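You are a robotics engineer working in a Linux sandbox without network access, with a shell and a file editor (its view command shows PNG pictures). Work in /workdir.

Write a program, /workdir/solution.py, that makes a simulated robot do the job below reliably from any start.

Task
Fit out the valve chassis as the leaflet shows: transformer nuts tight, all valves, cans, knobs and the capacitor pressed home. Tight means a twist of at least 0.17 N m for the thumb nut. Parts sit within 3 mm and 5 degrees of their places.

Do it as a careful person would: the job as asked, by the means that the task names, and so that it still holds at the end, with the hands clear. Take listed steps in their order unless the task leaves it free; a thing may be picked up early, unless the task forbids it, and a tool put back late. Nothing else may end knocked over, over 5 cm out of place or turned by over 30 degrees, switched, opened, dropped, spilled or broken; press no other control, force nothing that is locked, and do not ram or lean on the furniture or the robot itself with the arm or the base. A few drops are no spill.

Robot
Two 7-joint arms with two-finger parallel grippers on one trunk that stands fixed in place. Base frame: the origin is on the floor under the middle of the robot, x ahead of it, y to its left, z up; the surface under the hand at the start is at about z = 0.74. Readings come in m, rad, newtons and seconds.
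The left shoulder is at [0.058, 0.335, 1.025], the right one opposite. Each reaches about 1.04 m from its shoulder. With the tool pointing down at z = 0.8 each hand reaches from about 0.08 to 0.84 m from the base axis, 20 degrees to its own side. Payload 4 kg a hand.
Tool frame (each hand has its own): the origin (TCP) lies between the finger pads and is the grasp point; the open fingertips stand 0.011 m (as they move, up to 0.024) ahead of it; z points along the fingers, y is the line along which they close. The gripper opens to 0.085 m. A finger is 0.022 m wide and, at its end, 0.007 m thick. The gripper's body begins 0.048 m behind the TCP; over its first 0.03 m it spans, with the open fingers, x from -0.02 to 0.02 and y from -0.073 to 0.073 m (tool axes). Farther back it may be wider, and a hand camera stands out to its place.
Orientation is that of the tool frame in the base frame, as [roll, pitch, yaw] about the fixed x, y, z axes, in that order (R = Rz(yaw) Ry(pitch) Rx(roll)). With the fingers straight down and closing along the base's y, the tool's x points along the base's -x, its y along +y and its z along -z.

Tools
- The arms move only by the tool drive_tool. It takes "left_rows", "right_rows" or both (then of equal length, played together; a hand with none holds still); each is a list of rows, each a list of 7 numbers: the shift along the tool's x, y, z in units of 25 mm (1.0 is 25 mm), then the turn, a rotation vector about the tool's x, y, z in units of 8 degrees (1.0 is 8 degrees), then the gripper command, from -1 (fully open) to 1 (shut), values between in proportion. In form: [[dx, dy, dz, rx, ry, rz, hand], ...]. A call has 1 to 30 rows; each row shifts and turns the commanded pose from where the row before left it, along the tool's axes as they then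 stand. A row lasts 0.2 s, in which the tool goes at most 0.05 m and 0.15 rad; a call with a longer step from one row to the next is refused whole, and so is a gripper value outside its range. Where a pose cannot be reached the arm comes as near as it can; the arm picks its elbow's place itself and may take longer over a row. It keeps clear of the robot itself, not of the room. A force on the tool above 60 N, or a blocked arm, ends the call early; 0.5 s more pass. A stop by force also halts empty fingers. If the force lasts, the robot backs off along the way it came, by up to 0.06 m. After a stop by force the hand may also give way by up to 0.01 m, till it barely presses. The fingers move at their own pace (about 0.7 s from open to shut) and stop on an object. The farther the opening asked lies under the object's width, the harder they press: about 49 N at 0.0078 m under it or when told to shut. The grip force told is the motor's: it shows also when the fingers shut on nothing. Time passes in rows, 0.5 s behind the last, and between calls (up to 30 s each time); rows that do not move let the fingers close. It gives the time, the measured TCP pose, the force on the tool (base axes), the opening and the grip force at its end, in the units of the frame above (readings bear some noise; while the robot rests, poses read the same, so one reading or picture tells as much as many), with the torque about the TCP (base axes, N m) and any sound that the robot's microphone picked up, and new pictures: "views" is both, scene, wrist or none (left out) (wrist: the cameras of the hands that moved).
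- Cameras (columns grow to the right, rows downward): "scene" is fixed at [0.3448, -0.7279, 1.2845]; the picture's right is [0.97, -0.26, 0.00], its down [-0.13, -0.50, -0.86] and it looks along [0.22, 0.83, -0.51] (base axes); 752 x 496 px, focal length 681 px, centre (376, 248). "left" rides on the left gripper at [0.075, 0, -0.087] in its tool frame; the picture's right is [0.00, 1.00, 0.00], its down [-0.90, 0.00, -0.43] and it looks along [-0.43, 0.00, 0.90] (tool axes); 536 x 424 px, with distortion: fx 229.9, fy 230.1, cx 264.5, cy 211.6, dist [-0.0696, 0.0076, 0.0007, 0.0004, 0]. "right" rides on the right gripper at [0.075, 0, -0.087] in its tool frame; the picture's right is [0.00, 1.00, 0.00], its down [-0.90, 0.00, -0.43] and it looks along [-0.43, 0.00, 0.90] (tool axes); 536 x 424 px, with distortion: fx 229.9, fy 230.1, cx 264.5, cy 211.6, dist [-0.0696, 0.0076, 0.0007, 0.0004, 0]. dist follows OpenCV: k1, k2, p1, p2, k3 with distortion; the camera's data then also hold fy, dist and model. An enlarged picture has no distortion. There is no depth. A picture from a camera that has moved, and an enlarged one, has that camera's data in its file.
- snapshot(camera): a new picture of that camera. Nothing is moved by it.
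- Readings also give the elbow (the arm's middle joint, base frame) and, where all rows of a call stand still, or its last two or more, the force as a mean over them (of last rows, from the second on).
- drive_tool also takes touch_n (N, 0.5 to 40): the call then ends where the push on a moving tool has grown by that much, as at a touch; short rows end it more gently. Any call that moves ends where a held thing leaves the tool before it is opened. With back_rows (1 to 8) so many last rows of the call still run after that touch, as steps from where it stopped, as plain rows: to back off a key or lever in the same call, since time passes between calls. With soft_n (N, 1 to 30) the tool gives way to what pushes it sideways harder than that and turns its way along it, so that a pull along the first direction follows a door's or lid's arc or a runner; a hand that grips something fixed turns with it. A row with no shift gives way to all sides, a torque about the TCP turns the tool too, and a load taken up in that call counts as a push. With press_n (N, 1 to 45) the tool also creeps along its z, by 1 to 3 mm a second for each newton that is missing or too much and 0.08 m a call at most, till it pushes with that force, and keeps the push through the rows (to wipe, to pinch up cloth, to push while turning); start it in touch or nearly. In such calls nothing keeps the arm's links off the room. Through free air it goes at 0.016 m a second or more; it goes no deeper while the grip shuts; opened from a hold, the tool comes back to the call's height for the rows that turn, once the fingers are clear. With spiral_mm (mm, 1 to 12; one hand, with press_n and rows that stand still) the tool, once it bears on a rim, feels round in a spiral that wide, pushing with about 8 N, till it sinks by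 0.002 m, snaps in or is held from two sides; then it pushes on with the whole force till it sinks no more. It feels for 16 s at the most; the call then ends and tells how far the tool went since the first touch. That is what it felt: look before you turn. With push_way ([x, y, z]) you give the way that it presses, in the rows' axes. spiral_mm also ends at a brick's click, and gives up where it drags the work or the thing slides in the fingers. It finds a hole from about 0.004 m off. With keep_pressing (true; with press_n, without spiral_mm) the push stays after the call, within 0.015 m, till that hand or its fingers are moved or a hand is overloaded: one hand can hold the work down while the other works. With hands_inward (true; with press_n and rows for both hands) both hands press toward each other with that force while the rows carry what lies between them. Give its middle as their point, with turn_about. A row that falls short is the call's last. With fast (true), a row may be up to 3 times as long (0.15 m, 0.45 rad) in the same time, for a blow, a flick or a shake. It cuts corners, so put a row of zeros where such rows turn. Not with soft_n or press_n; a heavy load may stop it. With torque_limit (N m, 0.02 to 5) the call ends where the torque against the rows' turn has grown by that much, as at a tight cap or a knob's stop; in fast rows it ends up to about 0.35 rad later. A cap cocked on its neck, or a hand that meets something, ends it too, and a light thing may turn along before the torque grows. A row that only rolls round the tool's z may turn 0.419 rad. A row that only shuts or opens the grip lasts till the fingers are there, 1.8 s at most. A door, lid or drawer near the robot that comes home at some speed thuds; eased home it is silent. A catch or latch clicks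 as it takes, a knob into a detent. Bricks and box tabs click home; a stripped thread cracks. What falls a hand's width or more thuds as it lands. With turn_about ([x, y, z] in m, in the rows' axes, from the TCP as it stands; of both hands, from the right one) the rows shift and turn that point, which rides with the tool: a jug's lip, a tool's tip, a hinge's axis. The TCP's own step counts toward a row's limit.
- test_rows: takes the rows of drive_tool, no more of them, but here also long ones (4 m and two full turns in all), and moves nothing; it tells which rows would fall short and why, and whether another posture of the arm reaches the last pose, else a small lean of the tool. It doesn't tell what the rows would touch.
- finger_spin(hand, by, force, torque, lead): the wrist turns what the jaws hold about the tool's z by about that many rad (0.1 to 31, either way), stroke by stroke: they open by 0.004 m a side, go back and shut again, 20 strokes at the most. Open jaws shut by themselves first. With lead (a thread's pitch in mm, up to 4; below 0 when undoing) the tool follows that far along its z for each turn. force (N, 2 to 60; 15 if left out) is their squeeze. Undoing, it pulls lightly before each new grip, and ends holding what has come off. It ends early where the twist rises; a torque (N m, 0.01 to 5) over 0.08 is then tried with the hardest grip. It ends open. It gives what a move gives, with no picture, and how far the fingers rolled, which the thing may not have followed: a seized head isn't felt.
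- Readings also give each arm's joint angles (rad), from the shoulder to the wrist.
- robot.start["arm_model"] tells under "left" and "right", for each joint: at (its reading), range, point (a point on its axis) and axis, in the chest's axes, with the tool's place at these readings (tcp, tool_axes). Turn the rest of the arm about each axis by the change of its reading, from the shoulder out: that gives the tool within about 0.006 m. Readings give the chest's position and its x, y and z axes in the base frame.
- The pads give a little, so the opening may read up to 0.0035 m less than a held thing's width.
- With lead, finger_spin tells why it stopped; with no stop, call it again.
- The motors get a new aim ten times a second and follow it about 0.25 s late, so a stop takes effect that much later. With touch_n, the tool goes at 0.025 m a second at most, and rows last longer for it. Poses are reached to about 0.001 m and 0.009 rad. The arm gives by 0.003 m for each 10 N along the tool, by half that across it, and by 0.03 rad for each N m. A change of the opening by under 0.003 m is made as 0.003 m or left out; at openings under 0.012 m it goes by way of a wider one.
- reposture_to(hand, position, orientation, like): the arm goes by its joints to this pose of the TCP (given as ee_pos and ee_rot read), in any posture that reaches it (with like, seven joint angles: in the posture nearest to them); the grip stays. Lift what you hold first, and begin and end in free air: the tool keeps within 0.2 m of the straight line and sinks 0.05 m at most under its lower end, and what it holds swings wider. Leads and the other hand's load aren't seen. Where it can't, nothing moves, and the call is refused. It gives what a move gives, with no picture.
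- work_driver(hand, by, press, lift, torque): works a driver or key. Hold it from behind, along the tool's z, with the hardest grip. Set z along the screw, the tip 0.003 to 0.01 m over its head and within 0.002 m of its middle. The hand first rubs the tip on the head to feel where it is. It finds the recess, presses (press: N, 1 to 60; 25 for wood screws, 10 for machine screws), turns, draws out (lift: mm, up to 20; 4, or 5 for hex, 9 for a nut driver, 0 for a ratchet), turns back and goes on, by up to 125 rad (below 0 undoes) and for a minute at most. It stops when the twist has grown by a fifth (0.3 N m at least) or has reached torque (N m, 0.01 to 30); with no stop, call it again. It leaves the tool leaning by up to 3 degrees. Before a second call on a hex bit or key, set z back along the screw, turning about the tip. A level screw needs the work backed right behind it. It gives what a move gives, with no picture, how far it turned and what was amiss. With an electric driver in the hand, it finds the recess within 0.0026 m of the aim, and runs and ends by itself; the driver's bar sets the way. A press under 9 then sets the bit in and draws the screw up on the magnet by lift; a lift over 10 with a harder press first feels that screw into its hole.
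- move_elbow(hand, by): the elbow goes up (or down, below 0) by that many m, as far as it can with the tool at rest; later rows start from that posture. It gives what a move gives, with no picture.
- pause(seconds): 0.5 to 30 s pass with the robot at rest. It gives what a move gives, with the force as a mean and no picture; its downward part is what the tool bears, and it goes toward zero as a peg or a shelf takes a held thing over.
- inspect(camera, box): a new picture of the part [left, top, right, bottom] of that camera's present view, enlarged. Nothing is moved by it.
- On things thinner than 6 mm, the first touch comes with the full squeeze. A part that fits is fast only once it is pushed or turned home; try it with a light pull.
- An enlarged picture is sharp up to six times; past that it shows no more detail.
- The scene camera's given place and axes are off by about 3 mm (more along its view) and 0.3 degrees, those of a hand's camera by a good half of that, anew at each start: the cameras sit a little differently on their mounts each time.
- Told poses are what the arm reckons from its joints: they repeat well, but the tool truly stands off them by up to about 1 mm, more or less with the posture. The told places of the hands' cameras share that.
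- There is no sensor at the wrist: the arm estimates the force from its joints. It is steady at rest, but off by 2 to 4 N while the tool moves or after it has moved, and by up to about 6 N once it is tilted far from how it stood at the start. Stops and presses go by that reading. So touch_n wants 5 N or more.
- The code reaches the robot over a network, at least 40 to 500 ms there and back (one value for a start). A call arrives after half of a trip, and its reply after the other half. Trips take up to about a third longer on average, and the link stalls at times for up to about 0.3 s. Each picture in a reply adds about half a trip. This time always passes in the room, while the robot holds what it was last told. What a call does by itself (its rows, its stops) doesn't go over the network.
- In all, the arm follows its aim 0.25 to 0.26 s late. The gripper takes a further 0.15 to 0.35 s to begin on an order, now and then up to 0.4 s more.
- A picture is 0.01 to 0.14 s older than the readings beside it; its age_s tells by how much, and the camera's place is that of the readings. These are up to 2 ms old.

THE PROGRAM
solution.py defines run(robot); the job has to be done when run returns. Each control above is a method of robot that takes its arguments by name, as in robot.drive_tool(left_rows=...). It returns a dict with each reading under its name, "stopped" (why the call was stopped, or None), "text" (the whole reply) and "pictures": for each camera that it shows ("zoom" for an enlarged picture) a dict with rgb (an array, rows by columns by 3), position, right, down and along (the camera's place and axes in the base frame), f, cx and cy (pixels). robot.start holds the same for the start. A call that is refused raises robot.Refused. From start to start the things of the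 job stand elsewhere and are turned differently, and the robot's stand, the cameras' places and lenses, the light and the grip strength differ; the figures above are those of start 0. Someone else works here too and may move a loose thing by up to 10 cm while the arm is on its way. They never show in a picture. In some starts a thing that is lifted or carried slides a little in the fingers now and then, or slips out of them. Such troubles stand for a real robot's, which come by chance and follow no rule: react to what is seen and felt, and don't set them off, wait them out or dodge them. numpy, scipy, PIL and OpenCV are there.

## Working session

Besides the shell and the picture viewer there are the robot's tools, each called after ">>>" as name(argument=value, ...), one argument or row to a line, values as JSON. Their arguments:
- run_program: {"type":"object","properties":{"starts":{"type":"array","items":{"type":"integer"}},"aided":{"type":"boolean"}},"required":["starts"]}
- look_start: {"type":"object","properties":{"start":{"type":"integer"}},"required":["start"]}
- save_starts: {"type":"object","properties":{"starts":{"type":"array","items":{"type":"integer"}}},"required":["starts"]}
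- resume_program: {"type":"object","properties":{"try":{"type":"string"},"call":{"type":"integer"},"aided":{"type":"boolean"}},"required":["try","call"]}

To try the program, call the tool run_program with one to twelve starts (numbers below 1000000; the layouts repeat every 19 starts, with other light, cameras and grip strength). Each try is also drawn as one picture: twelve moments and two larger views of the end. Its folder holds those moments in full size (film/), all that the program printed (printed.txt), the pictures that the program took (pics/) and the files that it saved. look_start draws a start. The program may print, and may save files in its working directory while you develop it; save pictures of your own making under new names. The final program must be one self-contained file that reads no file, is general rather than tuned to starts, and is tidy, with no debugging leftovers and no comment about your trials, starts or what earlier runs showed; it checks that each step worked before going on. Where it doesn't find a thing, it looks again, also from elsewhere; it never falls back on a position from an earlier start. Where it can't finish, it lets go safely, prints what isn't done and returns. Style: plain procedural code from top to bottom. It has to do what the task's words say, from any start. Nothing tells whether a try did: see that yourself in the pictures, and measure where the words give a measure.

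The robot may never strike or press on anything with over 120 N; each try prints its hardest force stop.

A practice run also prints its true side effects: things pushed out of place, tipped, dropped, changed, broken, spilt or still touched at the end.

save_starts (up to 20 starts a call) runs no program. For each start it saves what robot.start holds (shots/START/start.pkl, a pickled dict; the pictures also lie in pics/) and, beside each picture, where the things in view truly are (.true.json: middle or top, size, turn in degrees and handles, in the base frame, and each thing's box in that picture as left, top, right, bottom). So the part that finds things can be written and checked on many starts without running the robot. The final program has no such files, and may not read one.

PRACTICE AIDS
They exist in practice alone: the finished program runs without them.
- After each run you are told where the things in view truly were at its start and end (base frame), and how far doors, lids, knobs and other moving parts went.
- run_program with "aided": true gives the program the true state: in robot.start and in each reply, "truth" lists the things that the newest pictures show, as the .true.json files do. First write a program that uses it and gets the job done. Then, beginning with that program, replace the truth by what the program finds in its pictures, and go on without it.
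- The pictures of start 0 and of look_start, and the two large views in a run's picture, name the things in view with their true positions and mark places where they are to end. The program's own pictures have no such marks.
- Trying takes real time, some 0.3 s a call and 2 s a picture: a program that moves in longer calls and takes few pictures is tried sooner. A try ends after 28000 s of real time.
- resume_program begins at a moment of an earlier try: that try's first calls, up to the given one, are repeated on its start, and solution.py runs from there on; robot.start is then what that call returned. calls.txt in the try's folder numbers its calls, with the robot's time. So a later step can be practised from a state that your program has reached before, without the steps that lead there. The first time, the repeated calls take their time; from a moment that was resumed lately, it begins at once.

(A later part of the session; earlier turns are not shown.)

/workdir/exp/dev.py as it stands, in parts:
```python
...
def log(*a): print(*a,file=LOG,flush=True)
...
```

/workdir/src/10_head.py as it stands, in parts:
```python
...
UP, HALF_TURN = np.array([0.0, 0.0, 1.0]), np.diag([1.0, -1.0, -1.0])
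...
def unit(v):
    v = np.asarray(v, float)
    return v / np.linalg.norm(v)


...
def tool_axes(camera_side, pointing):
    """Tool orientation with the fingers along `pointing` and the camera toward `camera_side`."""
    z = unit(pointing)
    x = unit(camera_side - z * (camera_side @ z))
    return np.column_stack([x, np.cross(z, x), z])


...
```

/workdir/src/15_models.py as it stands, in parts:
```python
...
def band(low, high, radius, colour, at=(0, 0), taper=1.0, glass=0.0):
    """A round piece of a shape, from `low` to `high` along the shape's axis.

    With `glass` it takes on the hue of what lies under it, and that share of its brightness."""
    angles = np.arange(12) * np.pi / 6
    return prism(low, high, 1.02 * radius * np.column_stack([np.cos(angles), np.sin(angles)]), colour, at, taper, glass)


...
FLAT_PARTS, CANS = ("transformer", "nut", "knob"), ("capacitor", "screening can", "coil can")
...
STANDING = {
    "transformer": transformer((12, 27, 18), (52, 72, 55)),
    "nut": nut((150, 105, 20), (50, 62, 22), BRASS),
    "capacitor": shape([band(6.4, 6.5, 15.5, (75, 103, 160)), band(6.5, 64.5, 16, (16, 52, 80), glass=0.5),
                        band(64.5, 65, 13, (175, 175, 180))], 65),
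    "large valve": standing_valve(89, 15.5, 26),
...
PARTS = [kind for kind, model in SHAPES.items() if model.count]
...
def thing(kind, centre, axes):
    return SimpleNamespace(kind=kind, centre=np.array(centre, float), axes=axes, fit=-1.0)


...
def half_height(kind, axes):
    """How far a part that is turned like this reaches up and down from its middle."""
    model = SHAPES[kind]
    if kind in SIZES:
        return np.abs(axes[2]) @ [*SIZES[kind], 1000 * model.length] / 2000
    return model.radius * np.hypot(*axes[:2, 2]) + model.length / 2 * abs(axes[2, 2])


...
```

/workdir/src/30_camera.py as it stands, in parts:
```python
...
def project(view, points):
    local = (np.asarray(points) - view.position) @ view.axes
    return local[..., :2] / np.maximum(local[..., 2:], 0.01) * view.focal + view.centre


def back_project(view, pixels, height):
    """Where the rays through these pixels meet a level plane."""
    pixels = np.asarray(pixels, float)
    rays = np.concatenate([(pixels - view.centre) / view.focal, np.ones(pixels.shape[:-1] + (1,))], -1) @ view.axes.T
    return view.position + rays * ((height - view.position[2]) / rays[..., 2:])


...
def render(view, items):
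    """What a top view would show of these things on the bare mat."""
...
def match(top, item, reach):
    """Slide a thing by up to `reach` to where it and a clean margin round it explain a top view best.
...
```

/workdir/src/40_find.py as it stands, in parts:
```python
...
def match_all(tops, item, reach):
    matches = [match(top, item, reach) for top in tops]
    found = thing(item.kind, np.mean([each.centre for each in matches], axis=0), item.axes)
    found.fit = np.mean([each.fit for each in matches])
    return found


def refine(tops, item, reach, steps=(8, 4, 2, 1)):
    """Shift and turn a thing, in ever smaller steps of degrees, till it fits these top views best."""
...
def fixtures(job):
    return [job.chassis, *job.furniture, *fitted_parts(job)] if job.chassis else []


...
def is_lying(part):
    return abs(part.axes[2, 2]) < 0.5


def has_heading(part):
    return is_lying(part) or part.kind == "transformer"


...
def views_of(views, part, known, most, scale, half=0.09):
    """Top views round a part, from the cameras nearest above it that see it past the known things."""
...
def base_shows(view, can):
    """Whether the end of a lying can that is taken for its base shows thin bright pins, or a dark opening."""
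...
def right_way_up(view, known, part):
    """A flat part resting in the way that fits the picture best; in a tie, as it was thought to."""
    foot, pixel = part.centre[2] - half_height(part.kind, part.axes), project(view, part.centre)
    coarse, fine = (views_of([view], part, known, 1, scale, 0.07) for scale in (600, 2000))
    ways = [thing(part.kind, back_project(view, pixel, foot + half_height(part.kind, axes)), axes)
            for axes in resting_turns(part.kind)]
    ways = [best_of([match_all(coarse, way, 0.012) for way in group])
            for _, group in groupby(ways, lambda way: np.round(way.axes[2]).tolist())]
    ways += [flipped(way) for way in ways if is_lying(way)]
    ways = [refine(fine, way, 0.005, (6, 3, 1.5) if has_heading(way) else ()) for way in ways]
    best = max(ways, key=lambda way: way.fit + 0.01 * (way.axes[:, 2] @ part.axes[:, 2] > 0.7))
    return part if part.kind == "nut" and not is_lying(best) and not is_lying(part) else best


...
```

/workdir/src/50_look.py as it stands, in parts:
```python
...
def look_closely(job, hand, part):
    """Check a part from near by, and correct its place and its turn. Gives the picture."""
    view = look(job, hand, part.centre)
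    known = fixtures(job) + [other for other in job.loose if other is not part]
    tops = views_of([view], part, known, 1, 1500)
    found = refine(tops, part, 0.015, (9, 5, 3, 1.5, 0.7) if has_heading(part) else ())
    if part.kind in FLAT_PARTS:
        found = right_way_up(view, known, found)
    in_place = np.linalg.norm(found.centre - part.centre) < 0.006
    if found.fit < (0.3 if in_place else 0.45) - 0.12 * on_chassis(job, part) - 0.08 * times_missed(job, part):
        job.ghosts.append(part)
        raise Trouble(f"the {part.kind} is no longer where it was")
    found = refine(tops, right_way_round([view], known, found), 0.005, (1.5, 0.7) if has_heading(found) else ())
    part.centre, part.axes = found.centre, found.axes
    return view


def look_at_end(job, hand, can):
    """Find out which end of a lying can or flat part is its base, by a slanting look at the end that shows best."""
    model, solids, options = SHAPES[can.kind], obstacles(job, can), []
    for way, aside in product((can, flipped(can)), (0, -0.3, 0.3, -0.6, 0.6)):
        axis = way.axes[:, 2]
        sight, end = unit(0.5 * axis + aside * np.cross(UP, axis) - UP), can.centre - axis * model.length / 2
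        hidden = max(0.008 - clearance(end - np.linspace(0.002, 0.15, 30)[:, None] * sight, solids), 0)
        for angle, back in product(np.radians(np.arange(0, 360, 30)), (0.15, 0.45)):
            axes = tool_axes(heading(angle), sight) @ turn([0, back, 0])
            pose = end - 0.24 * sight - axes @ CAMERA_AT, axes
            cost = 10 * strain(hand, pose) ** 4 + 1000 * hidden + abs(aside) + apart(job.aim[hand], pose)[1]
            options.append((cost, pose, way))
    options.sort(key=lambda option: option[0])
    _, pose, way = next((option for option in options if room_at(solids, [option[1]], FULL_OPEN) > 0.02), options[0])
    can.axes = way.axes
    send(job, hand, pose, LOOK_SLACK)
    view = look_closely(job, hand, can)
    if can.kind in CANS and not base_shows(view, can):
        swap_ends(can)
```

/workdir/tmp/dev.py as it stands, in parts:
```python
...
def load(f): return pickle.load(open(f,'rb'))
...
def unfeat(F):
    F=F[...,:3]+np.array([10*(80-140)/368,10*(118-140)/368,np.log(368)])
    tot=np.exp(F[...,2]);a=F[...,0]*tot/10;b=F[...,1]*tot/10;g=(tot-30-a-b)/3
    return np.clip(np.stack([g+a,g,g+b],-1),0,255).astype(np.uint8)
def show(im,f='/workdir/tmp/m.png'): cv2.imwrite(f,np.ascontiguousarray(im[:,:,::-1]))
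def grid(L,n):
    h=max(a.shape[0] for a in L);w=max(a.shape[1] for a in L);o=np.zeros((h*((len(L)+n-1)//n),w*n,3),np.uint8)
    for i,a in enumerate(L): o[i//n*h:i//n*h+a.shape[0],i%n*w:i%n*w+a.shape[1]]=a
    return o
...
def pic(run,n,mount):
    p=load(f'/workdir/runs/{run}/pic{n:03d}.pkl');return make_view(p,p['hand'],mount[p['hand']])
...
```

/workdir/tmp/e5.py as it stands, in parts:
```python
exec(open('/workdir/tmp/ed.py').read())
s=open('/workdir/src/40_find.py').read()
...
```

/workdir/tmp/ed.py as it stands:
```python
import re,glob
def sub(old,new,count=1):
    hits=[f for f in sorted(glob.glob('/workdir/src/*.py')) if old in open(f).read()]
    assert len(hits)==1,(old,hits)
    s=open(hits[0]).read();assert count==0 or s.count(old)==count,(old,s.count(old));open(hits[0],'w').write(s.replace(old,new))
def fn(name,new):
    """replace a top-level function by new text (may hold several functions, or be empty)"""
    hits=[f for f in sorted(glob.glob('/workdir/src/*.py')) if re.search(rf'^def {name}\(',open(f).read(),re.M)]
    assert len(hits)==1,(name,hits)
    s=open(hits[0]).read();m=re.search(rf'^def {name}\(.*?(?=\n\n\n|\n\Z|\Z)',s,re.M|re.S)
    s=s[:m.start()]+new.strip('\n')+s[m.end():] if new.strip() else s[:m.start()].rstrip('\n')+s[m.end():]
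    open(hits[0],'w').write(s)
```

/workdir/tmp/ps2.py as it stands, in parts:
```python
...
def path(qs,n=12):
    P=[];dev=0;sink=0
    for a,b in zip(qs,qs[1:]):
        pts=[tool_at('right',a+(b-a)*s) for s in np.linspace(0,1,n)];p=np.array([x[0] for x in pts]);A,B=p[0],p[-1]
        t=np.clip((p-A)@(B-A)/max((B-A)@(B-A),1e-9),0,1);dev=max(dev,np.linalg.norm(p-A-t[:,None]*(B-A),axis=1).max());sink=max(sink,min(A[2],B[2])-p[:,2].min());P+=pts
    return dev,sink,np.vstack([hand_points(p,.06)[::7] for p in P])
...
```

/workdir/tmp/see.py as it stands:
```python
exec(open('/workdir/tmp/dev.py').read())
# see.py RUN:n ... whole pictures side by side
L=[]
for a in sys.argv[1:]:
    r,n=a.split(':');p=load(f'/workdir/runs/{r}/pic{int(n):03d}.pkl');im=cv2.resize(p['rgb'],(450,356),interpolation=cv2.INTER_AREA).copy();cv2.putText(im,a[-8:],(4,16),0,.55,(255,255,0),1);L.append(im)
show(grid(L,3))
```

View /workdir/tmp/m.png

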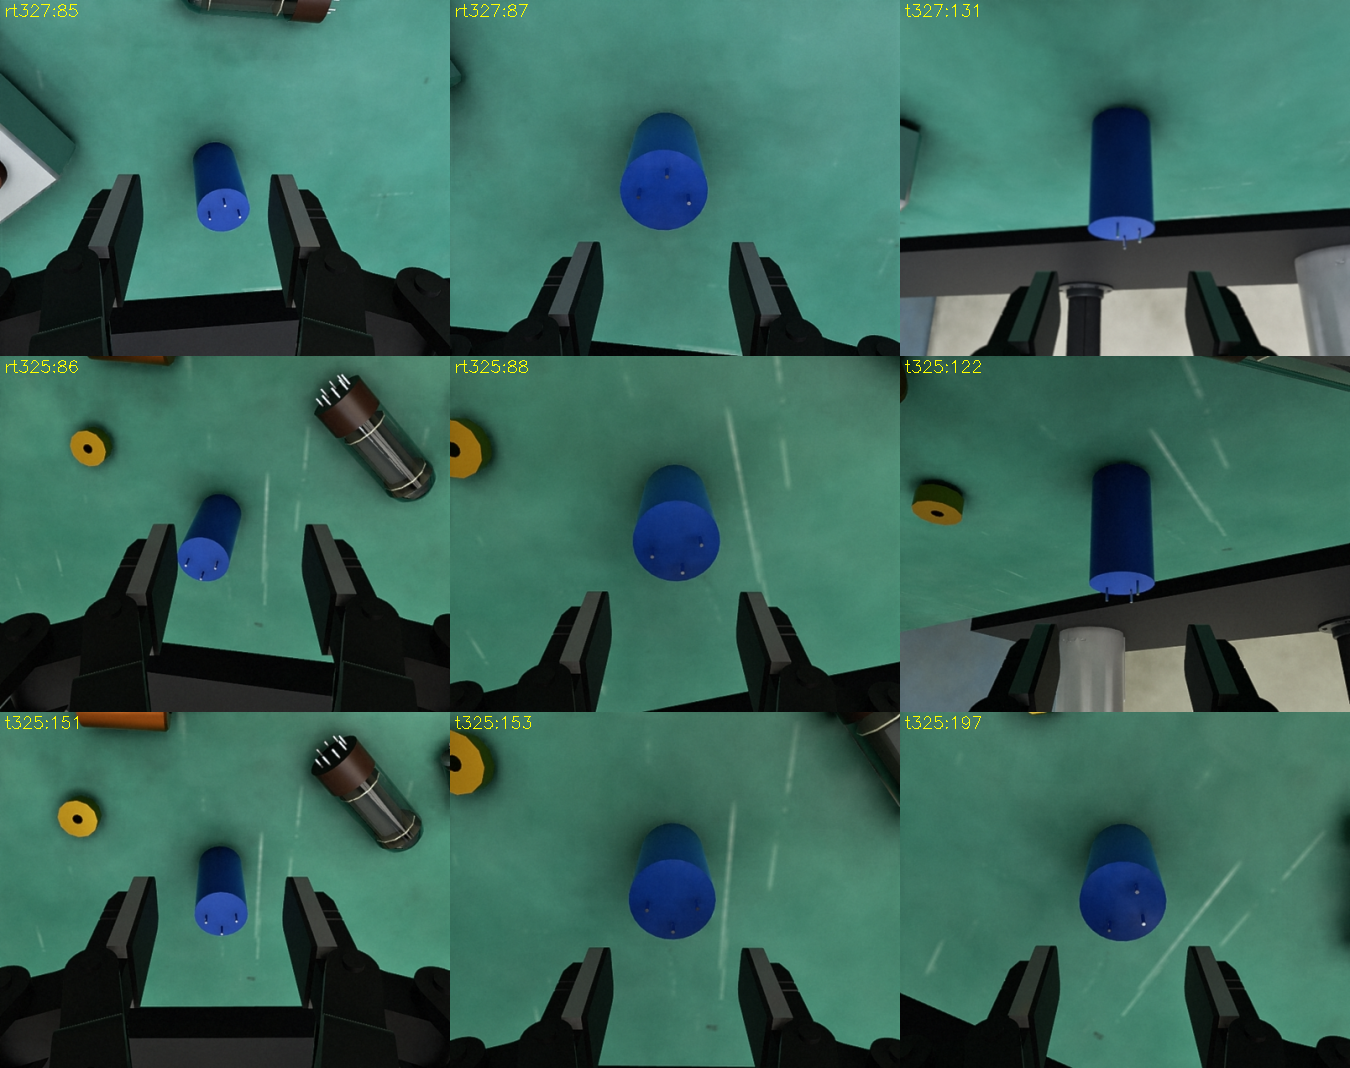

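```bash
cd /workdir; cat > tmp/standlie.py <<'EOF'
exec(open('/workdir/tmp/dev.py').read())
import re,os
def looks(run,kinds):
    L=open(f'/workdir/runs/{run}/log.txt').read().split('\n')
    for i,l in enumerate(L):
        m=re.match(r'  before (.*?) \[(.*?)\] ax\[(.*?)\]',l)
        if m and m[1] in kinds and 'PIC' in L[i+1]:
            z=unit(np.array(m[3].split(),float));ax=tool_axes(np.array([0,0,-1.]) if abs(z[2])<.5 else np.array([1.,0,0]),z)
            yield int(L[i+1].split()[0]),thing(m[1],np.array(m[2].split(),float),ax),'end' in L[i+1]
def world(run,n):
    a=[f for f in glob.glob(f'/workdir/runs/{run}/state*.pkl') if int(os.path.basename(f)[5:-4])<=n];f=max(a,key=lambda f:int(os.path.basename(f)[5:-4]));return SimpleNamespace(**load(f))
if __name__=='__main__':
  for run in sys.argv[1:]:
    for n,part,end in looks(run,CANS):
        j=world(run,n);v=pic(run,n,j.mount);known=fixtures(j)+[o for o in j.loose if np.linalg.norm(o.centre-part.centre)>.03 or o.kind!=part.kind]
        tops=views_of([v],part,known,1,1500);f=refine(tops,part,.015,(9,5,3,1.5,.7) if has_heading(part) else ())
        foot,pixel=f.centre[2]-half_height(f.kind,f.axes),project(v,f.centre);out=[]
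        for axes in (np.eye(3),HALF_TURN):
            w=thing(f.kind,back_project(v,pixel,foot+half_height(f.kind,axes)),axes);w=match_all(views_of([v],w,known,1,1000),w,.02);out.append(w.fit)
        print(run,n,part.kind[:4],'lying' if is_lying(part) else 'STAND','end' if end else '   ','elev %.2f fit %.2f  up %.2f down %.2f'%(unit(v.position-part.centre)[2],f.fit,*out),'<<<' if max(out)>f.fit and is_lying(part) else '',flush=True)
EOF
export OMP_NUM_THREADS=1; python3 tmp/standlie.py 035_start324 035_start325 035_start326 035_start327 | cut -c5-; (python3 tmp/standlie.py $(ls runs | grep "^030\|^032") > tmp/sl_a.txt 2>&1 & python3 tmp/standlie.py $(ls runs | grep "^029_start20[1-9]") > tmp/sl_b.txt 2>&1; wait); cat tmp/sl_a.txt tmp/sl_b.txt | wc -l; cat tmp/sl_a.txt tmp/sl_b.txt | awk '{f=$(NF-4);} /<<<|STAND/'
```

```text
start324 37 capa lying end elev 0.84 fit 0.86  up -0.09 down 0.36 
start324 39 capa lying     elev 0.92 fit 0.91  up -0.30 down 0.19 
start324 73 capa lying end elev 0.83 fit 0.86  up 0.02 down 0.43 
start324 75 capa lying     elev 0.90 fit 0.90  up -0.14 down 0.30 
start324 117 scre lying end elev 0.85 fit 0.70  up 0.36 down 0.49 
start324 119 scre lying     elev 0.88 fit 0.78  up 0.45 down 0.57 
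start324 164 scre lying end elev 0.81 fit 0.69  up 0.20 down 0.36 
start324 166 scre lying     elev 0.93 fit 0.73  up 0.38 down 0.59 
start324 189 coil lying end elev 0.82 fit 0.83  up 0.35 down 0.40 
start324 192 coil lying     elev 0.94 fit 0.81  up 0.37 down 0.43 
start324 239 coil lying end elev 0.85 fit 0.81  up 0.41 down 0.45 
start324 241 coil lying     elev 0.88 fit 0.81  up 0.39 down 0.44 
start325 37 capa lying end elev 0.84 fit 0.86  up -0.13 down 0.29 
start325 39 capa lying     elev 0.92 fit 0.89  up -0.22 down 0.32 
start325 86 capa lying end elev 0.84 fit 0.77  up 0.02 down 0.64 
start325 88 capa lying     elev 0.93 fit 0.65  up -0.24 down 0.45 
start325 122 capa STAND     elev 0.47 fit 0.30  up -0.12 down 0.23 
start325 151 capa lying end elev 0.84 fit 0.79  up 0.05 down 0.68 
start325 153 capa lying     elev 0.93 fit 0.64  up -0.26 down 0.40 
start325 195 capa lying end elev 0.84 fit 0.78  up -0.07 down 0.63 
start325 197 capa lying     elev 0.92 fit 0.67  up -0.19 down 0.50 
start325 231 capa lying end elev 0.74 fit 0.81  up 0.02 down 0.24 
start325 233 capa lying     elev 0.92 fit 0.89  up -0.25 down 0.30 
start325 275 scre lying end elev 0.84 fit 0.70  up 0.33 down 0.53 
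start325 277 scre lying     elev 0.99 fit 0.71  up 0.45 down 0.60 
start325 325 scre lying end elev 0.82 fit 0.69  up 0.14 down 0.42 
start325 327 scre lying     elev 0.98 fit 0.75  up 0.40 down 0.63 
start325 338 scre lying end elev 0.84 fit 0.79  up 0.06 down 0.34 
start325 340 scre lying     elev 0.88 fit 0.80  up 0.20 down 0.44 
start325 385 scre STAND     elev 0.92 fit 0.85  up 0.86 down 0.64 
start325 400 coil lying end elev 0.82 fit 0.76  up 0.04 down 0.17 
start325 402 coil lying     elev 0.94 fit 0.13  up 0.06 down 0.08 
start325 431 coil lying end elev 0.85 fit 0.81  up 0.32 down 0.36 
start325 433 coil lying     elev 0.92 fit 0.81  up 0.37 down 0.42 
start326 38 capa lying end elev 0.84 fit 0.84  up 0.08 down 0.55 
start326 40 capa lying     elev 0.71 fit 0.84  up 0.34 down 0.51 
start326 84 capa STAND     elev 0.46 fit 0.85  up 0.64 down 0.85 
start326 127 scre lying end elev 0.85 fit 0.80  up 0.31 down 0.48 
start326 129 scre lying     elev 1.00 fit 0.83  up 0.55 down 0.63 
start326 174 scre lying end elev 0.84 fit 0.78  up 0.26 down 0.41 
start326 176 scre lying     elev 0.88 fit 0.84  up 0.39 down 0.51 
start326 198 coil lying end elev 0.84 fit 0.84  up 0.32 down 0.38 
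start326 200 coil lying     elev 0.88 fit 0.83  up 0.28 down 0.34 
start326 246 coil lying end elev 0.82 fit 0.82  up 0.27 down 0.38 
start326 249 coil lying     elev 0.88 fit 0.83  up 0.51 down 0.55 
start327 38 capa lying end elev 0.81 fit 0.86  up 0.15 down 0.40 
start327 40 capa lying     elev 0.99 fit 0.91  up -0.38 down 0.31 
start327 85 capa lying end elev 0.83 fit 0.78  up 0.19 down 0.75 
start327 87 capa lying     elev 0.92 fit 0.68  up -0.20 down 0.51 
start327 131 capa STAND     elev 0.47 fit -1.00  up -1.00 down -1.00 
start327 160 capa STAND     elev 0.47 fit -1.00  up -1.00 down -1.00 
start327 189 capa STAND     elev 0.48 fit -1.00  up -1.00 down -1.00 
start327 218 capa STAND     elev 0.47 fit -1.00  up -1.00 down -1.00 
start327 247 capa STAND     elev 0.47 fit -1.00  up -1.00 down -1.00 
390
030_start214 323 scre lying     elev 1.00 fit 0.03  up 0.11 down 0.19 <<<
030_start219 263 scre STAND     elev 0.93 fit 0.85  up 0.86 down 0.54 
030_start224 322 scre STAND     elev 0.98 fit 0.88  up 0.89 down 0.54 
032_start300 321 scre STAND     elev 0.99 fit 0.89  up 0.90 down 0.55 
032_start300 480 coil STAND     elev 0.93 fit 0.21  up 0.21 down 0.23 
032_start304 707 coil STAND     elev 0.92 fit 0.25  up 0.26 down 0.35 
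032_start304 709 coil STAND     elev 0.93 fit 0.69  up 0.73 down 0.82 
032_start304 711 coil STAND     elev 0.92 fit 0.29  up 0.29 down 0.38 
032_start304 713 coil STAND     elev 0.81 fit 0.06  up 0.06 down 0.06 
032_start304 716 coil STAND     elev 0.92 fit 0.22  up 0.24 down 0.33 
032_start304 745 coil STAND     elev 0.93 fit 0.27  up 0.28 down 0.38 
032_start304 747 coil STAND     elev 0.93 fit 0.67  up 0.70 down 0.80 
032_start304 749 coil STAND     elev 0.92 fit 0.31  up 0.32 down 0.41 
032_start304 751 coil STAND     elev 0.93 fit 0.67  up 0.71 down 0.80 
032_start304 753 coil STAND     elev 0.92 fit 0.26  up 0.26 down 0.35 
032_start304 782 coil STAND     elev 0.92 fit 0.28  up 0.30 down 0.39 
032_start304 784 coil STAND     elev 0.93 fit 0.69  up 0.73 down 0.82 
032_start304 786 coil STAND     elev 0.92 fit 0.32  up 0.33 down 0.41 
032_start304 788 coil STAND     elev 0.93 fit 0.68  up 0.72 down 0.81 
032_start304 790 coil STAND     elev 0.92 fit 0.28  up 0.29 down 0.39 
032_start304 819 coil STAND     elev 0.92 fit 0.32  up 0.33 down 0.42 
032_start304 821 coil STAND     elev 0.93 fit 0.70  up 0.74 down 0.83 
032_start304 823 coil STAND     elev 0.92 fit 0.35  up 0.35 down 0.45 
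032_start304 825 coil STAND     elev 0.93 fit 0.70  up 0.75 down 0.84 
032_start304 827 coil STAND     elev 0.92 fit 0.32  up 0.33 down 0.42 
032_start304 856 coil STAND     elev 0.93 fit 0.32  up 0.33 down 0.43 
032_start304 858 coil STAND     elev 0.93 fit 0.66  up 0.70 down 0.79 
032_start304 860 coil STAND     elev 0.92 fit 0.36  up 0.37 down 0.46 
032_start304 862 coil STAND     elev 0.93 fit 0.68  up 0.71 down 0.81 
032_start304 864 coil STAND     elev 0.92 fit 0.32  up 0.34 down 0.43 
032_start304 893 coil STAND     elev 0.92 fit 0.36  up 0.38 down 0.47 
032_start304 895 coil STAND     elev 0.93 fit 0.67  up 0.71 down 0.80 
032_start304 897 coil STAND     elev 0.92 fit 0.38  up 0.39 down 0.48 
032_start304 899 coil STAND     elev 0.93 fit 0.66  up 0.70 down 0.80 
032_start304 901 coil STAND     elev 0.92 fit 0.34  up 0.35 down 0.44 
029_start204 309 scre STAND     elev 0.92 fit 0.88  up 0.89 down 0.55 
029_start205 281 scre STAND     elev 0.98 fit 0.91  up 0.91 down 0.56 
029_start207 282 scre lying     elev 0.89 fit 0.02  up 0.04 down 0.20 <<<
```

```bash
cd /workdir; cat > tmp/sl2.py <<'EOF'
exec(open('/workdir/tmp/standlie.py').read().split("if __name__")[0])
L=[]
for run,n,c in (('035_start325',86,(.341,.12)),('035_start325',88,(.341,.12)),('035_start325',153,(.349,.116)),('035_start325',122,(.349,.116)),('035_start327',85,(.3404,-.1197)),('035_start327',87,(.3404,-.1197)),('035_start326',84,None)):
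    j=world(run,n);v=pic(run,n,j.mount)
    if c is None: c=[p for k,p,e in looks(run,CANS) if k==n][0].centre[:2]
    p=thing('capacitor',[*c,.7725],HALF_TURN);top,=views_of([v],p,[],1,1000,.11);f=match(top,p,.012);print(n,f.fit,f.centre)
    r=render(top,[f]);L+=[unfeat(top.image),unfeat(r)]
    print('  face',np.median(unfeat(top.image)[np.abs(r[...,:3]-STANDING['capacitor'].colours[0][:3]).sum(-1)<.01],0),'side',np.median(unfeat(top.image)[(r[...,3]>.99)&(np.abs(r[...,:3]-STANDING['capacitor'].colours[0][:3]).sum(-1)>.1)],0))
show(grid(L,6))
EOF
python3 tmp/sl2.py
```

```text
86 0.6419403553009033 [0.3414 0.1208 0.7725]
  face [ 46.  80. 172.] side [ 6. 33. 76.]
88 0.45005738735198975 [0.3414 0.1207 0.7725]
  face [ 20.  54. 130.] side [ 15.  61. 100.]
153 0.40406104922294617 [0.349  0.1166 0.7725]
  face [ 16.  49. 122.] side [13. 56. 92.]
122 0.4238867461681366 [0.3487 0.1169 0.7725]
  face [ 58.  89. 188.] side [ 5. 24. 68.]
85 0.7428292036056519 [ 0.3398 -0.1205  0.7725]
  face [ 48.  79. 160.] side [ 6. 36. 78.]
87 0.5149186849594116 [ 0.34   -0.1206  0.7725]
  face [ 23.  57. 139.] side [ 17.  64. 104.]
84 0.6446225047111511 [0.4599 0.1468 0.7725]
  face [ 59.  93. 170.] side [ 7. 33. 71.]
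```

View /workdir/tmp/m.png

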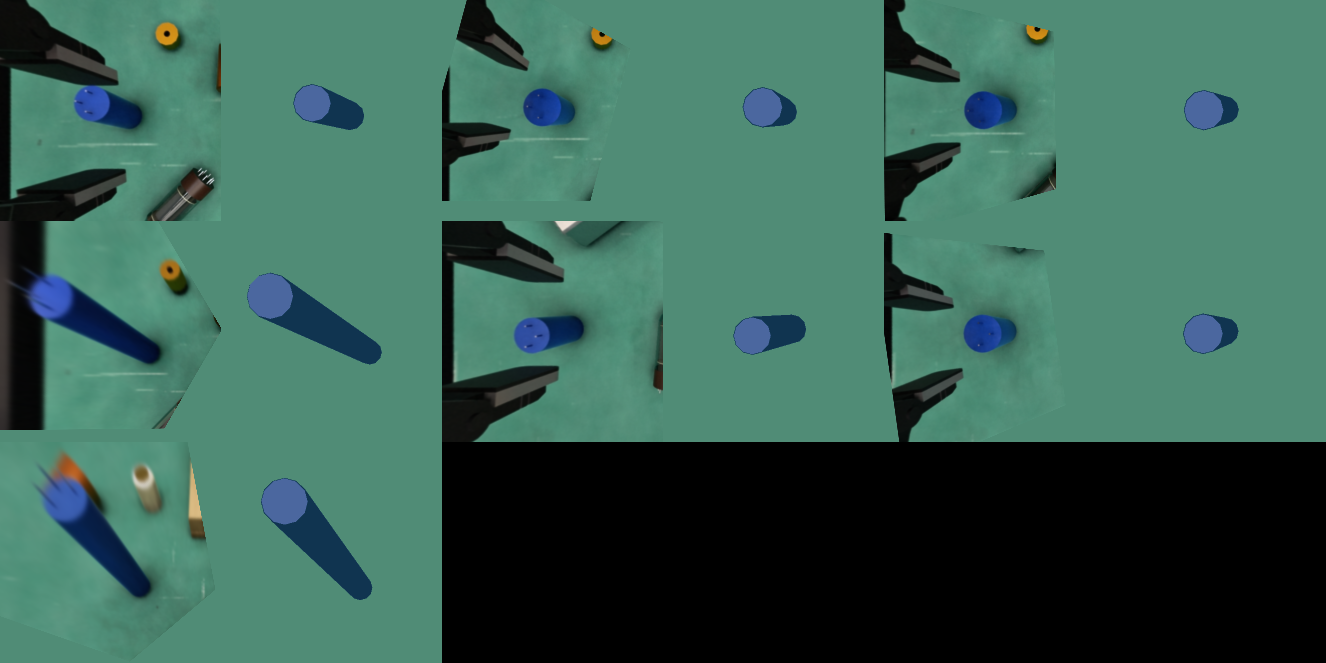

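```bash
cd /workdir; cat tmp/stand.py; cat > tmp/e1.py <<'EOF'
exec(open('/workdir/tmp/ed.py').read())
sub("band(6.4, 6.5, 15.5, (75, 103, 160)), band(6.5, 64.5, 16, (16, 52, 80), glass=0.5),","band(6.4, 6.5, 15.5, (44, 76, 155)), band(6.5, 64.5, 15.5, (11, 44, 84), glass=0.5),")
EOF
python3 tmp/e1.py; python3 tmp/sl2.py | grep -v face; python3 tmp/standlie.py 035_start325 035_start326 035_start327 033_start320 033_start321 033_start322 033_start323| grep capa | cut -c5-
```

```text
exec(open('/workdir/tmp/dev.py').read())
NAME={'smoothing capacitor':'capacitor','copper coil can':'coil can','screening can':'screening can'}
# standing cans that are off their sockets, by the truth of the aided runs
S=[]
for d in sorted(glob.glob('/workdir/runs/03[23]_*')):
    run=d.split('/')[-1]
    for f in sorted(glob.glob(d+'/survey*.pkl')):
        n=int(f[-7:-4]);seen={}
        for k in range(n-50,n+1):
            try: T=load(d+f'/truth{k:03d}.pkl')
            except FileNotFoundError: continue
            for t in T:
                if t['name'] in NAME and (t['tilt']<25 or t['tilt']>155) and t['centre'][2]<.83: seen[t['name'],round(t['centre'][0],2),round(t['centre'][1],2)]=t
        job=load(f)
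        for t in seen.values():
            p=thing(NAME[t['name']],t['centre'],np.eye(3) if t['tilt']<90 else HALF_TURN)
            if any(k==p.kind and np.linalg.norm(spot_on(job['chassis'],*pl)-p.centre)<.005 for k,pl in job['fitted']): continue
            got=min(job['loose'],key=lambda q:np.linalg.norm((q.centre-p.centre)[:2]))
            S.append((run,n,p));print(run,n,p.kind,p.centre,t['tilt'],'| found',got.kind,got.centre,got.axes[:,2].round(1),round(got.fit,2))
pickle.dump(S,open('/workdir/tmp/stand.pkl','wb'))
86 0.9244356751441956 [0.3415 0.1208 0.7725]
88 0.8998324275016785 [0.3416 0.1207 0.7725]
153 0.8921639323234558 [0.349  0.1166 0.7725]
122 0.8394374847412109 [0.3485 0.1173 0.7725]
85 0.94512939453125 [ 0.3399 -0.1204  0.7725]
87 0.9226928949356079 [ 0.34   -0.1207  0.7725]
84 0.869801938533783 [0.4613 0.1466 0.7725]
start325 37 capa lying end elev 0.84 fit 0.86  up 0.32 down 0.74 
start325 39 capa lying     elev 0.92 fit 0.89  up 0.11 down 0.71 
start325 86 capa lying end elev 0.84 fit 0.77  up 0.42 down 0.93 <<<
start325 88 capa lying     elev 0.93 fit 0.65  up 0.09 down 0.88 <<<
start325 122 capa STAND     elev 0.47 fit 0.74  up 0.31 down 0.69 
start325 151 capa lying end elev 0.84 fit 0.79  up 0.43 down 0.94 <<<
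start325 153 capa lying     elev 0.93 fit 0.64  up 0.04 down 0.88 <<<
start325 195 capa lying end elev 0.84 fit 0.78  up 0.35 down 0.93 <<<
start325 197 capa lying     elev 0.92 fit 0.67  up 0.12 down 0.89 <<<
start325 231 capa lying end elev 0.74 fit 0.81  up 0.32 down 0.51 
start325 233 capa lying     elev 0.92 fit 0.89  up 0.10 down 0.72 
start326 38 capa lying end elev 0.84 fit 0.84  up 0.38 down 0.76 
start326 40 capa lying     elev 0.71 fit 0.84  up 0.53 down 0.63 
start326 84 capa STAND     elev 0.46 fit 0.95  up 0.74 down 0.94 
start327 38 capa lying end elev 0.81 fit 0.86  up 0.42 down 0.65 
start327 40 capa lying     elev 0.99 fit 0.91  up -0.23 down 0.69 
start327 85 capa lying end elev 0.83 fit 0.78  up 0.51 down 0.95 <<<
start327 87 capa lying     elev 0.92 fit 0.68  up 0.09 down 0.91 <<<
start327 131 capa STAND     elev 0.47 fit -1.00  up -1.00 down -1.00 
start327 160 capa STAND     elev 0.47 fit -1.00  up -1.00 down -1.00 
start327 189 capa STAND     elev 0.48 fit -1.00  up -1.00 down -1.00 
start327 218 capa STAND     elev 0.47 fit -1.00  up -1.00 down -1.00 
start327 247 capa STAND     elev 0.47 fit -1.00  up -1.00 down -1.00 
start320 39 capa lying end elev 0.84 fit 0.88  up 0.33 down 0.82 
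start320 41 capa lying     elev 0.91 fit 0.93  up 0.26 down 0.68 
start320 87 capa lying end elev 0.84 fit 0.80  up 0.49 down 0.94 <<<
start320 89 capa lying     elev 0.92 fit 0.66  up 0.03 down 0.89 <<<
start320 132 capa lying end elev 0.85 fit 0.75  up 0.63 down 0.90 <<<
start320 135 capa lying     elev 0.93 fit 0.66  up 0.20 down 0.92 <<<
start320 176 capa lying end elev 0.84 fit 0.85  up 0.42 down 0.77 
start320 178 capa lying     elev 0.77 fit 0.91  up 0.37 down 0.51 
start320 189 capa lying end elev 0.84 fit 0.88  up 0.36 down 0.79 
start320 191 capa lying     elev 0.92 fit 0.94  up 0.16 down 0.73 
start321 38 capa lying end elev 0.84 fit 0.87  up 0.34 down 0.79 
start321 40 capa lying     elev 0.92 fit 0.56  up 0.08 down 0.61 <<<
start321 42 capa lying     elev 0.92 fit 0.76  up 0.13 down 0.64 
start321 44 capa lying     elev 0.92 fit 0.92  up 0.14 down 0.72 
start321 98 capa lying end elev 0.84 fit 0.79  up 0.47 down 0.95 <<<
start321 100 capa lying     elev 0.93 fit 0.66  up 0.06 down 0.90 <<<
start321 134 capa lying end elev 0.84 fit 0.77  up 0.44 down 0.69 
start321 136 capa lying     elev 0.92 fit 0.94  up 0.19 down 0.73 
start322 39 capa lying end elev 0.81 fit 0.86  up 0.45 down 0.68 
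start322 41 capa lying     elev 0.99 fit 0.92  up -0.10 down 0.70 
start322 86 capa lying end elev 0.81 fit 0.78  up 0.58 down 0.93 <<<
start322 88 capa lying     elev 0.93 fit 0.63  up 0.16 down 0.87 <<<
start322 90 capa lying     elev 0.89 fit 0.81  up 0.47 down 0.95 <<<
start322 92 capa lying     elev 0.92 fit 0.76  up 0.43 down 0.90 <<<
start322 127 capa lying end elev 0.81 fit 0.74  up 0.61 down 0.84 <<<
start322 130 capa lying     elev 0.89 fit 0.77  up 0.55 down 0.93 <<<
start322 132 capa lying     elev 0.89 fit 0.74  up 0.58 down 0.89 <<<
start322 175 capa lying end elev 0.84 fit 0.78  up 0.58 down 0.93 <<<
start322 177 capa lying     elev 0.89 fit 0.79  up 0.52 down 0.94 <<<
start322 219 capa lying end elev 0.84 fit 0.78  up 0.58 down 0.93 <<<
start322 222 capa lying     elev 0.89 fit 0.78  up 0.53 down 0.94 <<<
start322 264 capa lying end elev 0.84 fit 0.65  up 0.58 down 0.65 <<<
start322 266 capa lying     elev 0.92 fit 0.72  up 0.28 down 0.90 <<<
start322 309 capa lying end elev 0.84 fit 0.77  up 0.56 down 0.92 <<<
start322 311 capa lying     elev 0.89 fit 0.79  up 0.51 down 0.94 <<<
start322 353 capa lying end elev 0.84 fit 0.78  up 0.58 down 0.93 <<<
start322 355 capa lying     elev 0.89 fit 0.79  up 0.54 down 0.94 <<<
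start322 397 capa lying end elev 0.84 fit 0.68  up 0.59 down 0.70 <<<
start322 399 capa lying     elev 0.92 fit 0.73  up 0.28 down 0.90 <<<
start322 441 capa lying end elev 0.84 fit 0.77  up 0.59 down 0.93 <<<
start322 443 capa lying     elev 0.89 fit 0.78  up 0.54 down 0.93 <<<
start322 486 capa lying end elev 0.84 fit 0.78  up 0.57 down 0.93 <<<
start322 488 capa lying     elev 0.89 fit 0.78  up 0.51 down 0.94 <<<
start322 530 capa lying end elev 0.84 fit 0.68  up 0.59 down 0.69 <<<
start322 532 capa lying     elev 0.92 fit 0.73  up 0.30 down 0.90 <<<
start323 37 capa lying end elev 0.84 fit 0.86  up 0.45 down 0.80 
start323 39 capa lying     elev 0.92 fit 0.02  up 0.03 down 0.04 <<<
start323 68 capa lying end elev 0.83 fit 0.90  up 0.38 down 0.78 
start323 70 capa lying     elev 0.92 fit 0.94  up 0.12 down 0.72 
```

```bash
cd /workdir; cp -r src tmp/src_ctx12a; cat > tmp/e1.py <<'EOF'
exec(open('/workdir/tmp/ed.py').read())
sub('''    """A flat part resting in the way that fits the picture best; in a tie, as it was thought to."""
''','''    """A part resting in the way that fits the picture best; in a tie, as it was thought to.

    Which end of a long part or of a standing nut is its base is not decided here."""
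''')
sub("coarse, fine = (views_of([view], part, known, 1, scale, 0.07) for scale in (600, 2000))","coarse, fine = (views_of([view], part, known, 1, scale, 0.14) for scale in (600, 2000))")
sub('''    return part if part.kind == "nut" and not is_lying(best) and not is_lying(part) else best
''','''    if part.kind not in FLAT_PARTS:
        return best if is_lying(best) != is_lying(part) and best.fit > part.fit + 0.08 else part
    return part if part.kind == "nut" and not is_lying(best) and not is_lying(part) else best
''')
sub('''    tops = views_of([view], part, known, 1, 1500)
    found = refine(tops, part, 0.015, (9, 5, 3, 1.5, 0.7) if has_heading(part) else ())
    if part.kind in FLAT_PARTS:
        found = right_way_up(view, known, found)
''','''    tops = views_of([view], part, known, 1, 1500, 0.14)
    found = right_way_up(view, known, refine(tops, part, 0.015, (9, 5, 3, 1.5, 0.7) if has_heading(part) else ()))
''')
sub("    if can.kind in CANS and not base_shows(view, can):","    if can.kind in CANS and is_lying(can) and not base_shows(view, can):")
EOF
python3 tmp/e1.py; cat > tmp/sl3.py <<'EOF'
exec(open('/workdir/tmp/standlie.py').read().split("if __name__")[0])
T=[]
for run in sys.argv[1:]:
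    for n,part,end in looks(run,[k for k in PARTS if k not in FLAT_PARTS]):
        j=world(run,n);v=pic(run,n,j.mount);known=fixtures(j)+[o for o in j.loose if np.linalg.norm(o.centre-part.centre)>.03 or o.kind!=part.kind]
        tops=views_of([v],part,known,1,1500,.14);f=refine(tops,part,.015,(9,5,3,1.5,.7) if has_heading(part) else ());t=time.process_time();g=right_way_up(v,known,f);T.append(time.process_time()-t)
        if g is not f or f.fit<.45: print(run,n,part.kind,'lying' if is_lying(part) else 'STAND','fit %.2f -> %.2f'%(f.fit,g.fit),g.axes[:,2].round(1) if g is not f else '',flush=True)
print(len(T),np.mean(T),np.max(T))
EOF
export OMP_NUM_THREADS=1; (python3 tmp/sl3.py $(ls runs | grep "^030\|^032_start30[0169]\|^032_start311") > tmp/sl_a.txt 2>&1 & python3 tmp/sl3.py $(ls runs | grep "^029_start20[1-9]\|^035") > tmp/sl_b.txt 2>&1; wait); cat tmp/sl_a.txt tmp/sl_b.txt
```

```text
030_start214 323 screening can lying fit 0.03 -> 0.03 
030_start224 293 small valve lying fit 0.41 -> 0.41 
032_start300 480 coil can STAND fit 0.21 -> 0.51 [-0. -1. -0.]
353 0.23222878447592069 0.32407506299999866
029_start207 282 screening can lying fit 0.02 -> 0.02 
035_start325 86 capacitor lying fit 0.77 -> 0.92 [ 0.  0. -1.]
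035_start325 88 capacitor lying fit 0.65 -> 0.90 [ 0.  0. -1.]
035_start325 151 capacitor lying fit 0.79 -> 0.94 [ 0.  0. -1.]
035_start325 153 capacitor lying fit 0.64 -> 0.89 [ 0.  0. -1.]
035_start325 195 capacitor lying fit 0.78 -> 0.92 [ 0.  0. -1.]
035_start325 197 capacitor lying fit 0.67 -> 0.90 [ 0.  0. -1.]
035_start325 402 coil can lying fit 0.12 -> 0.12 
035_start327 85 capacitor lying fit 0.78 -> 0.95 [ 0.  0. -1.]
035_start327 87 capacitor lying fit 0.68 -> 0.92 [ 0.  0. -1.]
248 0.23049543571774195 0.306951938000001
```

```bash
cd /workdir; grep -n -B3 -A8 "^480 " runs/032_start300/log.txt | cut -c1-220; python3 tmp/see.py 032_start300:480 035_start325:402 030_start224:293; python3 -c "
import pickle
print([(t['centre'],t['tilt']) for t in pickle.load(open('/workdir/runs/032_start300/truth480.pkl','rb')) if 'coil' in t['name']])"
```

```text
634-=== STEP 14 coil can call 478 real 1511
635-479 1363.2 pick>travel drive 10  L [0.5908 0.0959 0.921 ] F[0.1, -0.4, -1.3] w0.0327 g0.0 J[ 0.46  0.74  0.1   1.17 -0.08  1.23  1.21] R [ 0.4399 -0.4603  0.9807] F[-0.9, 0.3, 0.8] w0.0603 g0.0 J[-0.09  0.29  0.32  1
636-  before coil can [0.5914 0.0961 0.819 ] ax[0. 0. 1.] fit 0.55
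637:480 pick>look_closely>look PIC left
638-  after  coil can [0.5898 0.0949 0.819 ] ax[0. 0. 1.] fit 0.55
639-481 1365.8 pick drive 1  L [0.59   0.0939 0.8905] F[0.5, -1.8, -1.0] w0.0327 g0.1 J[ 0.46  0.77  0.09  1.22 -0.07  1.16  1.21]  {'stops so far': 1}
640-482 1368.9 pick>feel_toward drive 8 {'touch_n': 10} L [0.5903 0.095  0.8539] F[-0.2, -1.6, -1.1] w0.0327 g0.1 J[ 0.46  0.81  0.09  1.27 -0.07  1.07  1.21]  {'stops so far': 1}
641-483 1370.3 pick>close_on>set_grip drive 1  L [0.5901 0.095  0.854 ] F[-1.5, -1.2, -0.8] w0.0255 g59.1 J[ 0.46  0.81  0.08  1.27 -0.07  1.07  1.21]  {'stops so far': 1}
642-  picked left cost 4.2 way 2.0 aside False hold coil can [0.     0.     0.0358] ax[ 0.  0. -1.] fit -1.00 recv None
643-484 1371.7 lift drive 6 {'touch_n': 9} L [0.5901 0.095  0.854 ] F[-1.0, -0.5, -1.1] w0.0255 g59.5 J[ 0.46  0.81  0.08  1.27 -0.07  1.07  1.21] STOP ommanded pose now lies on the row's line, as far along as the tool g
644-485 1372.6 lift drive 1  L [0.59  0.095 0.854] F[-0.8, -0.7, -1.1] w0.0255 g58.6 J[ 0.46  0.81  0.08  1.27 -0.07  1.07  1.21]  {'stops so far': 1}
645-486 1375.4 finish_in_place>press_harder>press>push drive 10 {'press_n': 38.676} L [0.5896 0.0954 0.8454] F[3.6, -3.2, 35.5] w0.0255 g58.6 J[ 0.45  0.8   0.08  1.32 -0.07  1.    1.21]  {'stops so far': 1}
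[([0.59, 0.095, 0.816], 0), ([0.5, 0.288, 0.753], 90)]
```

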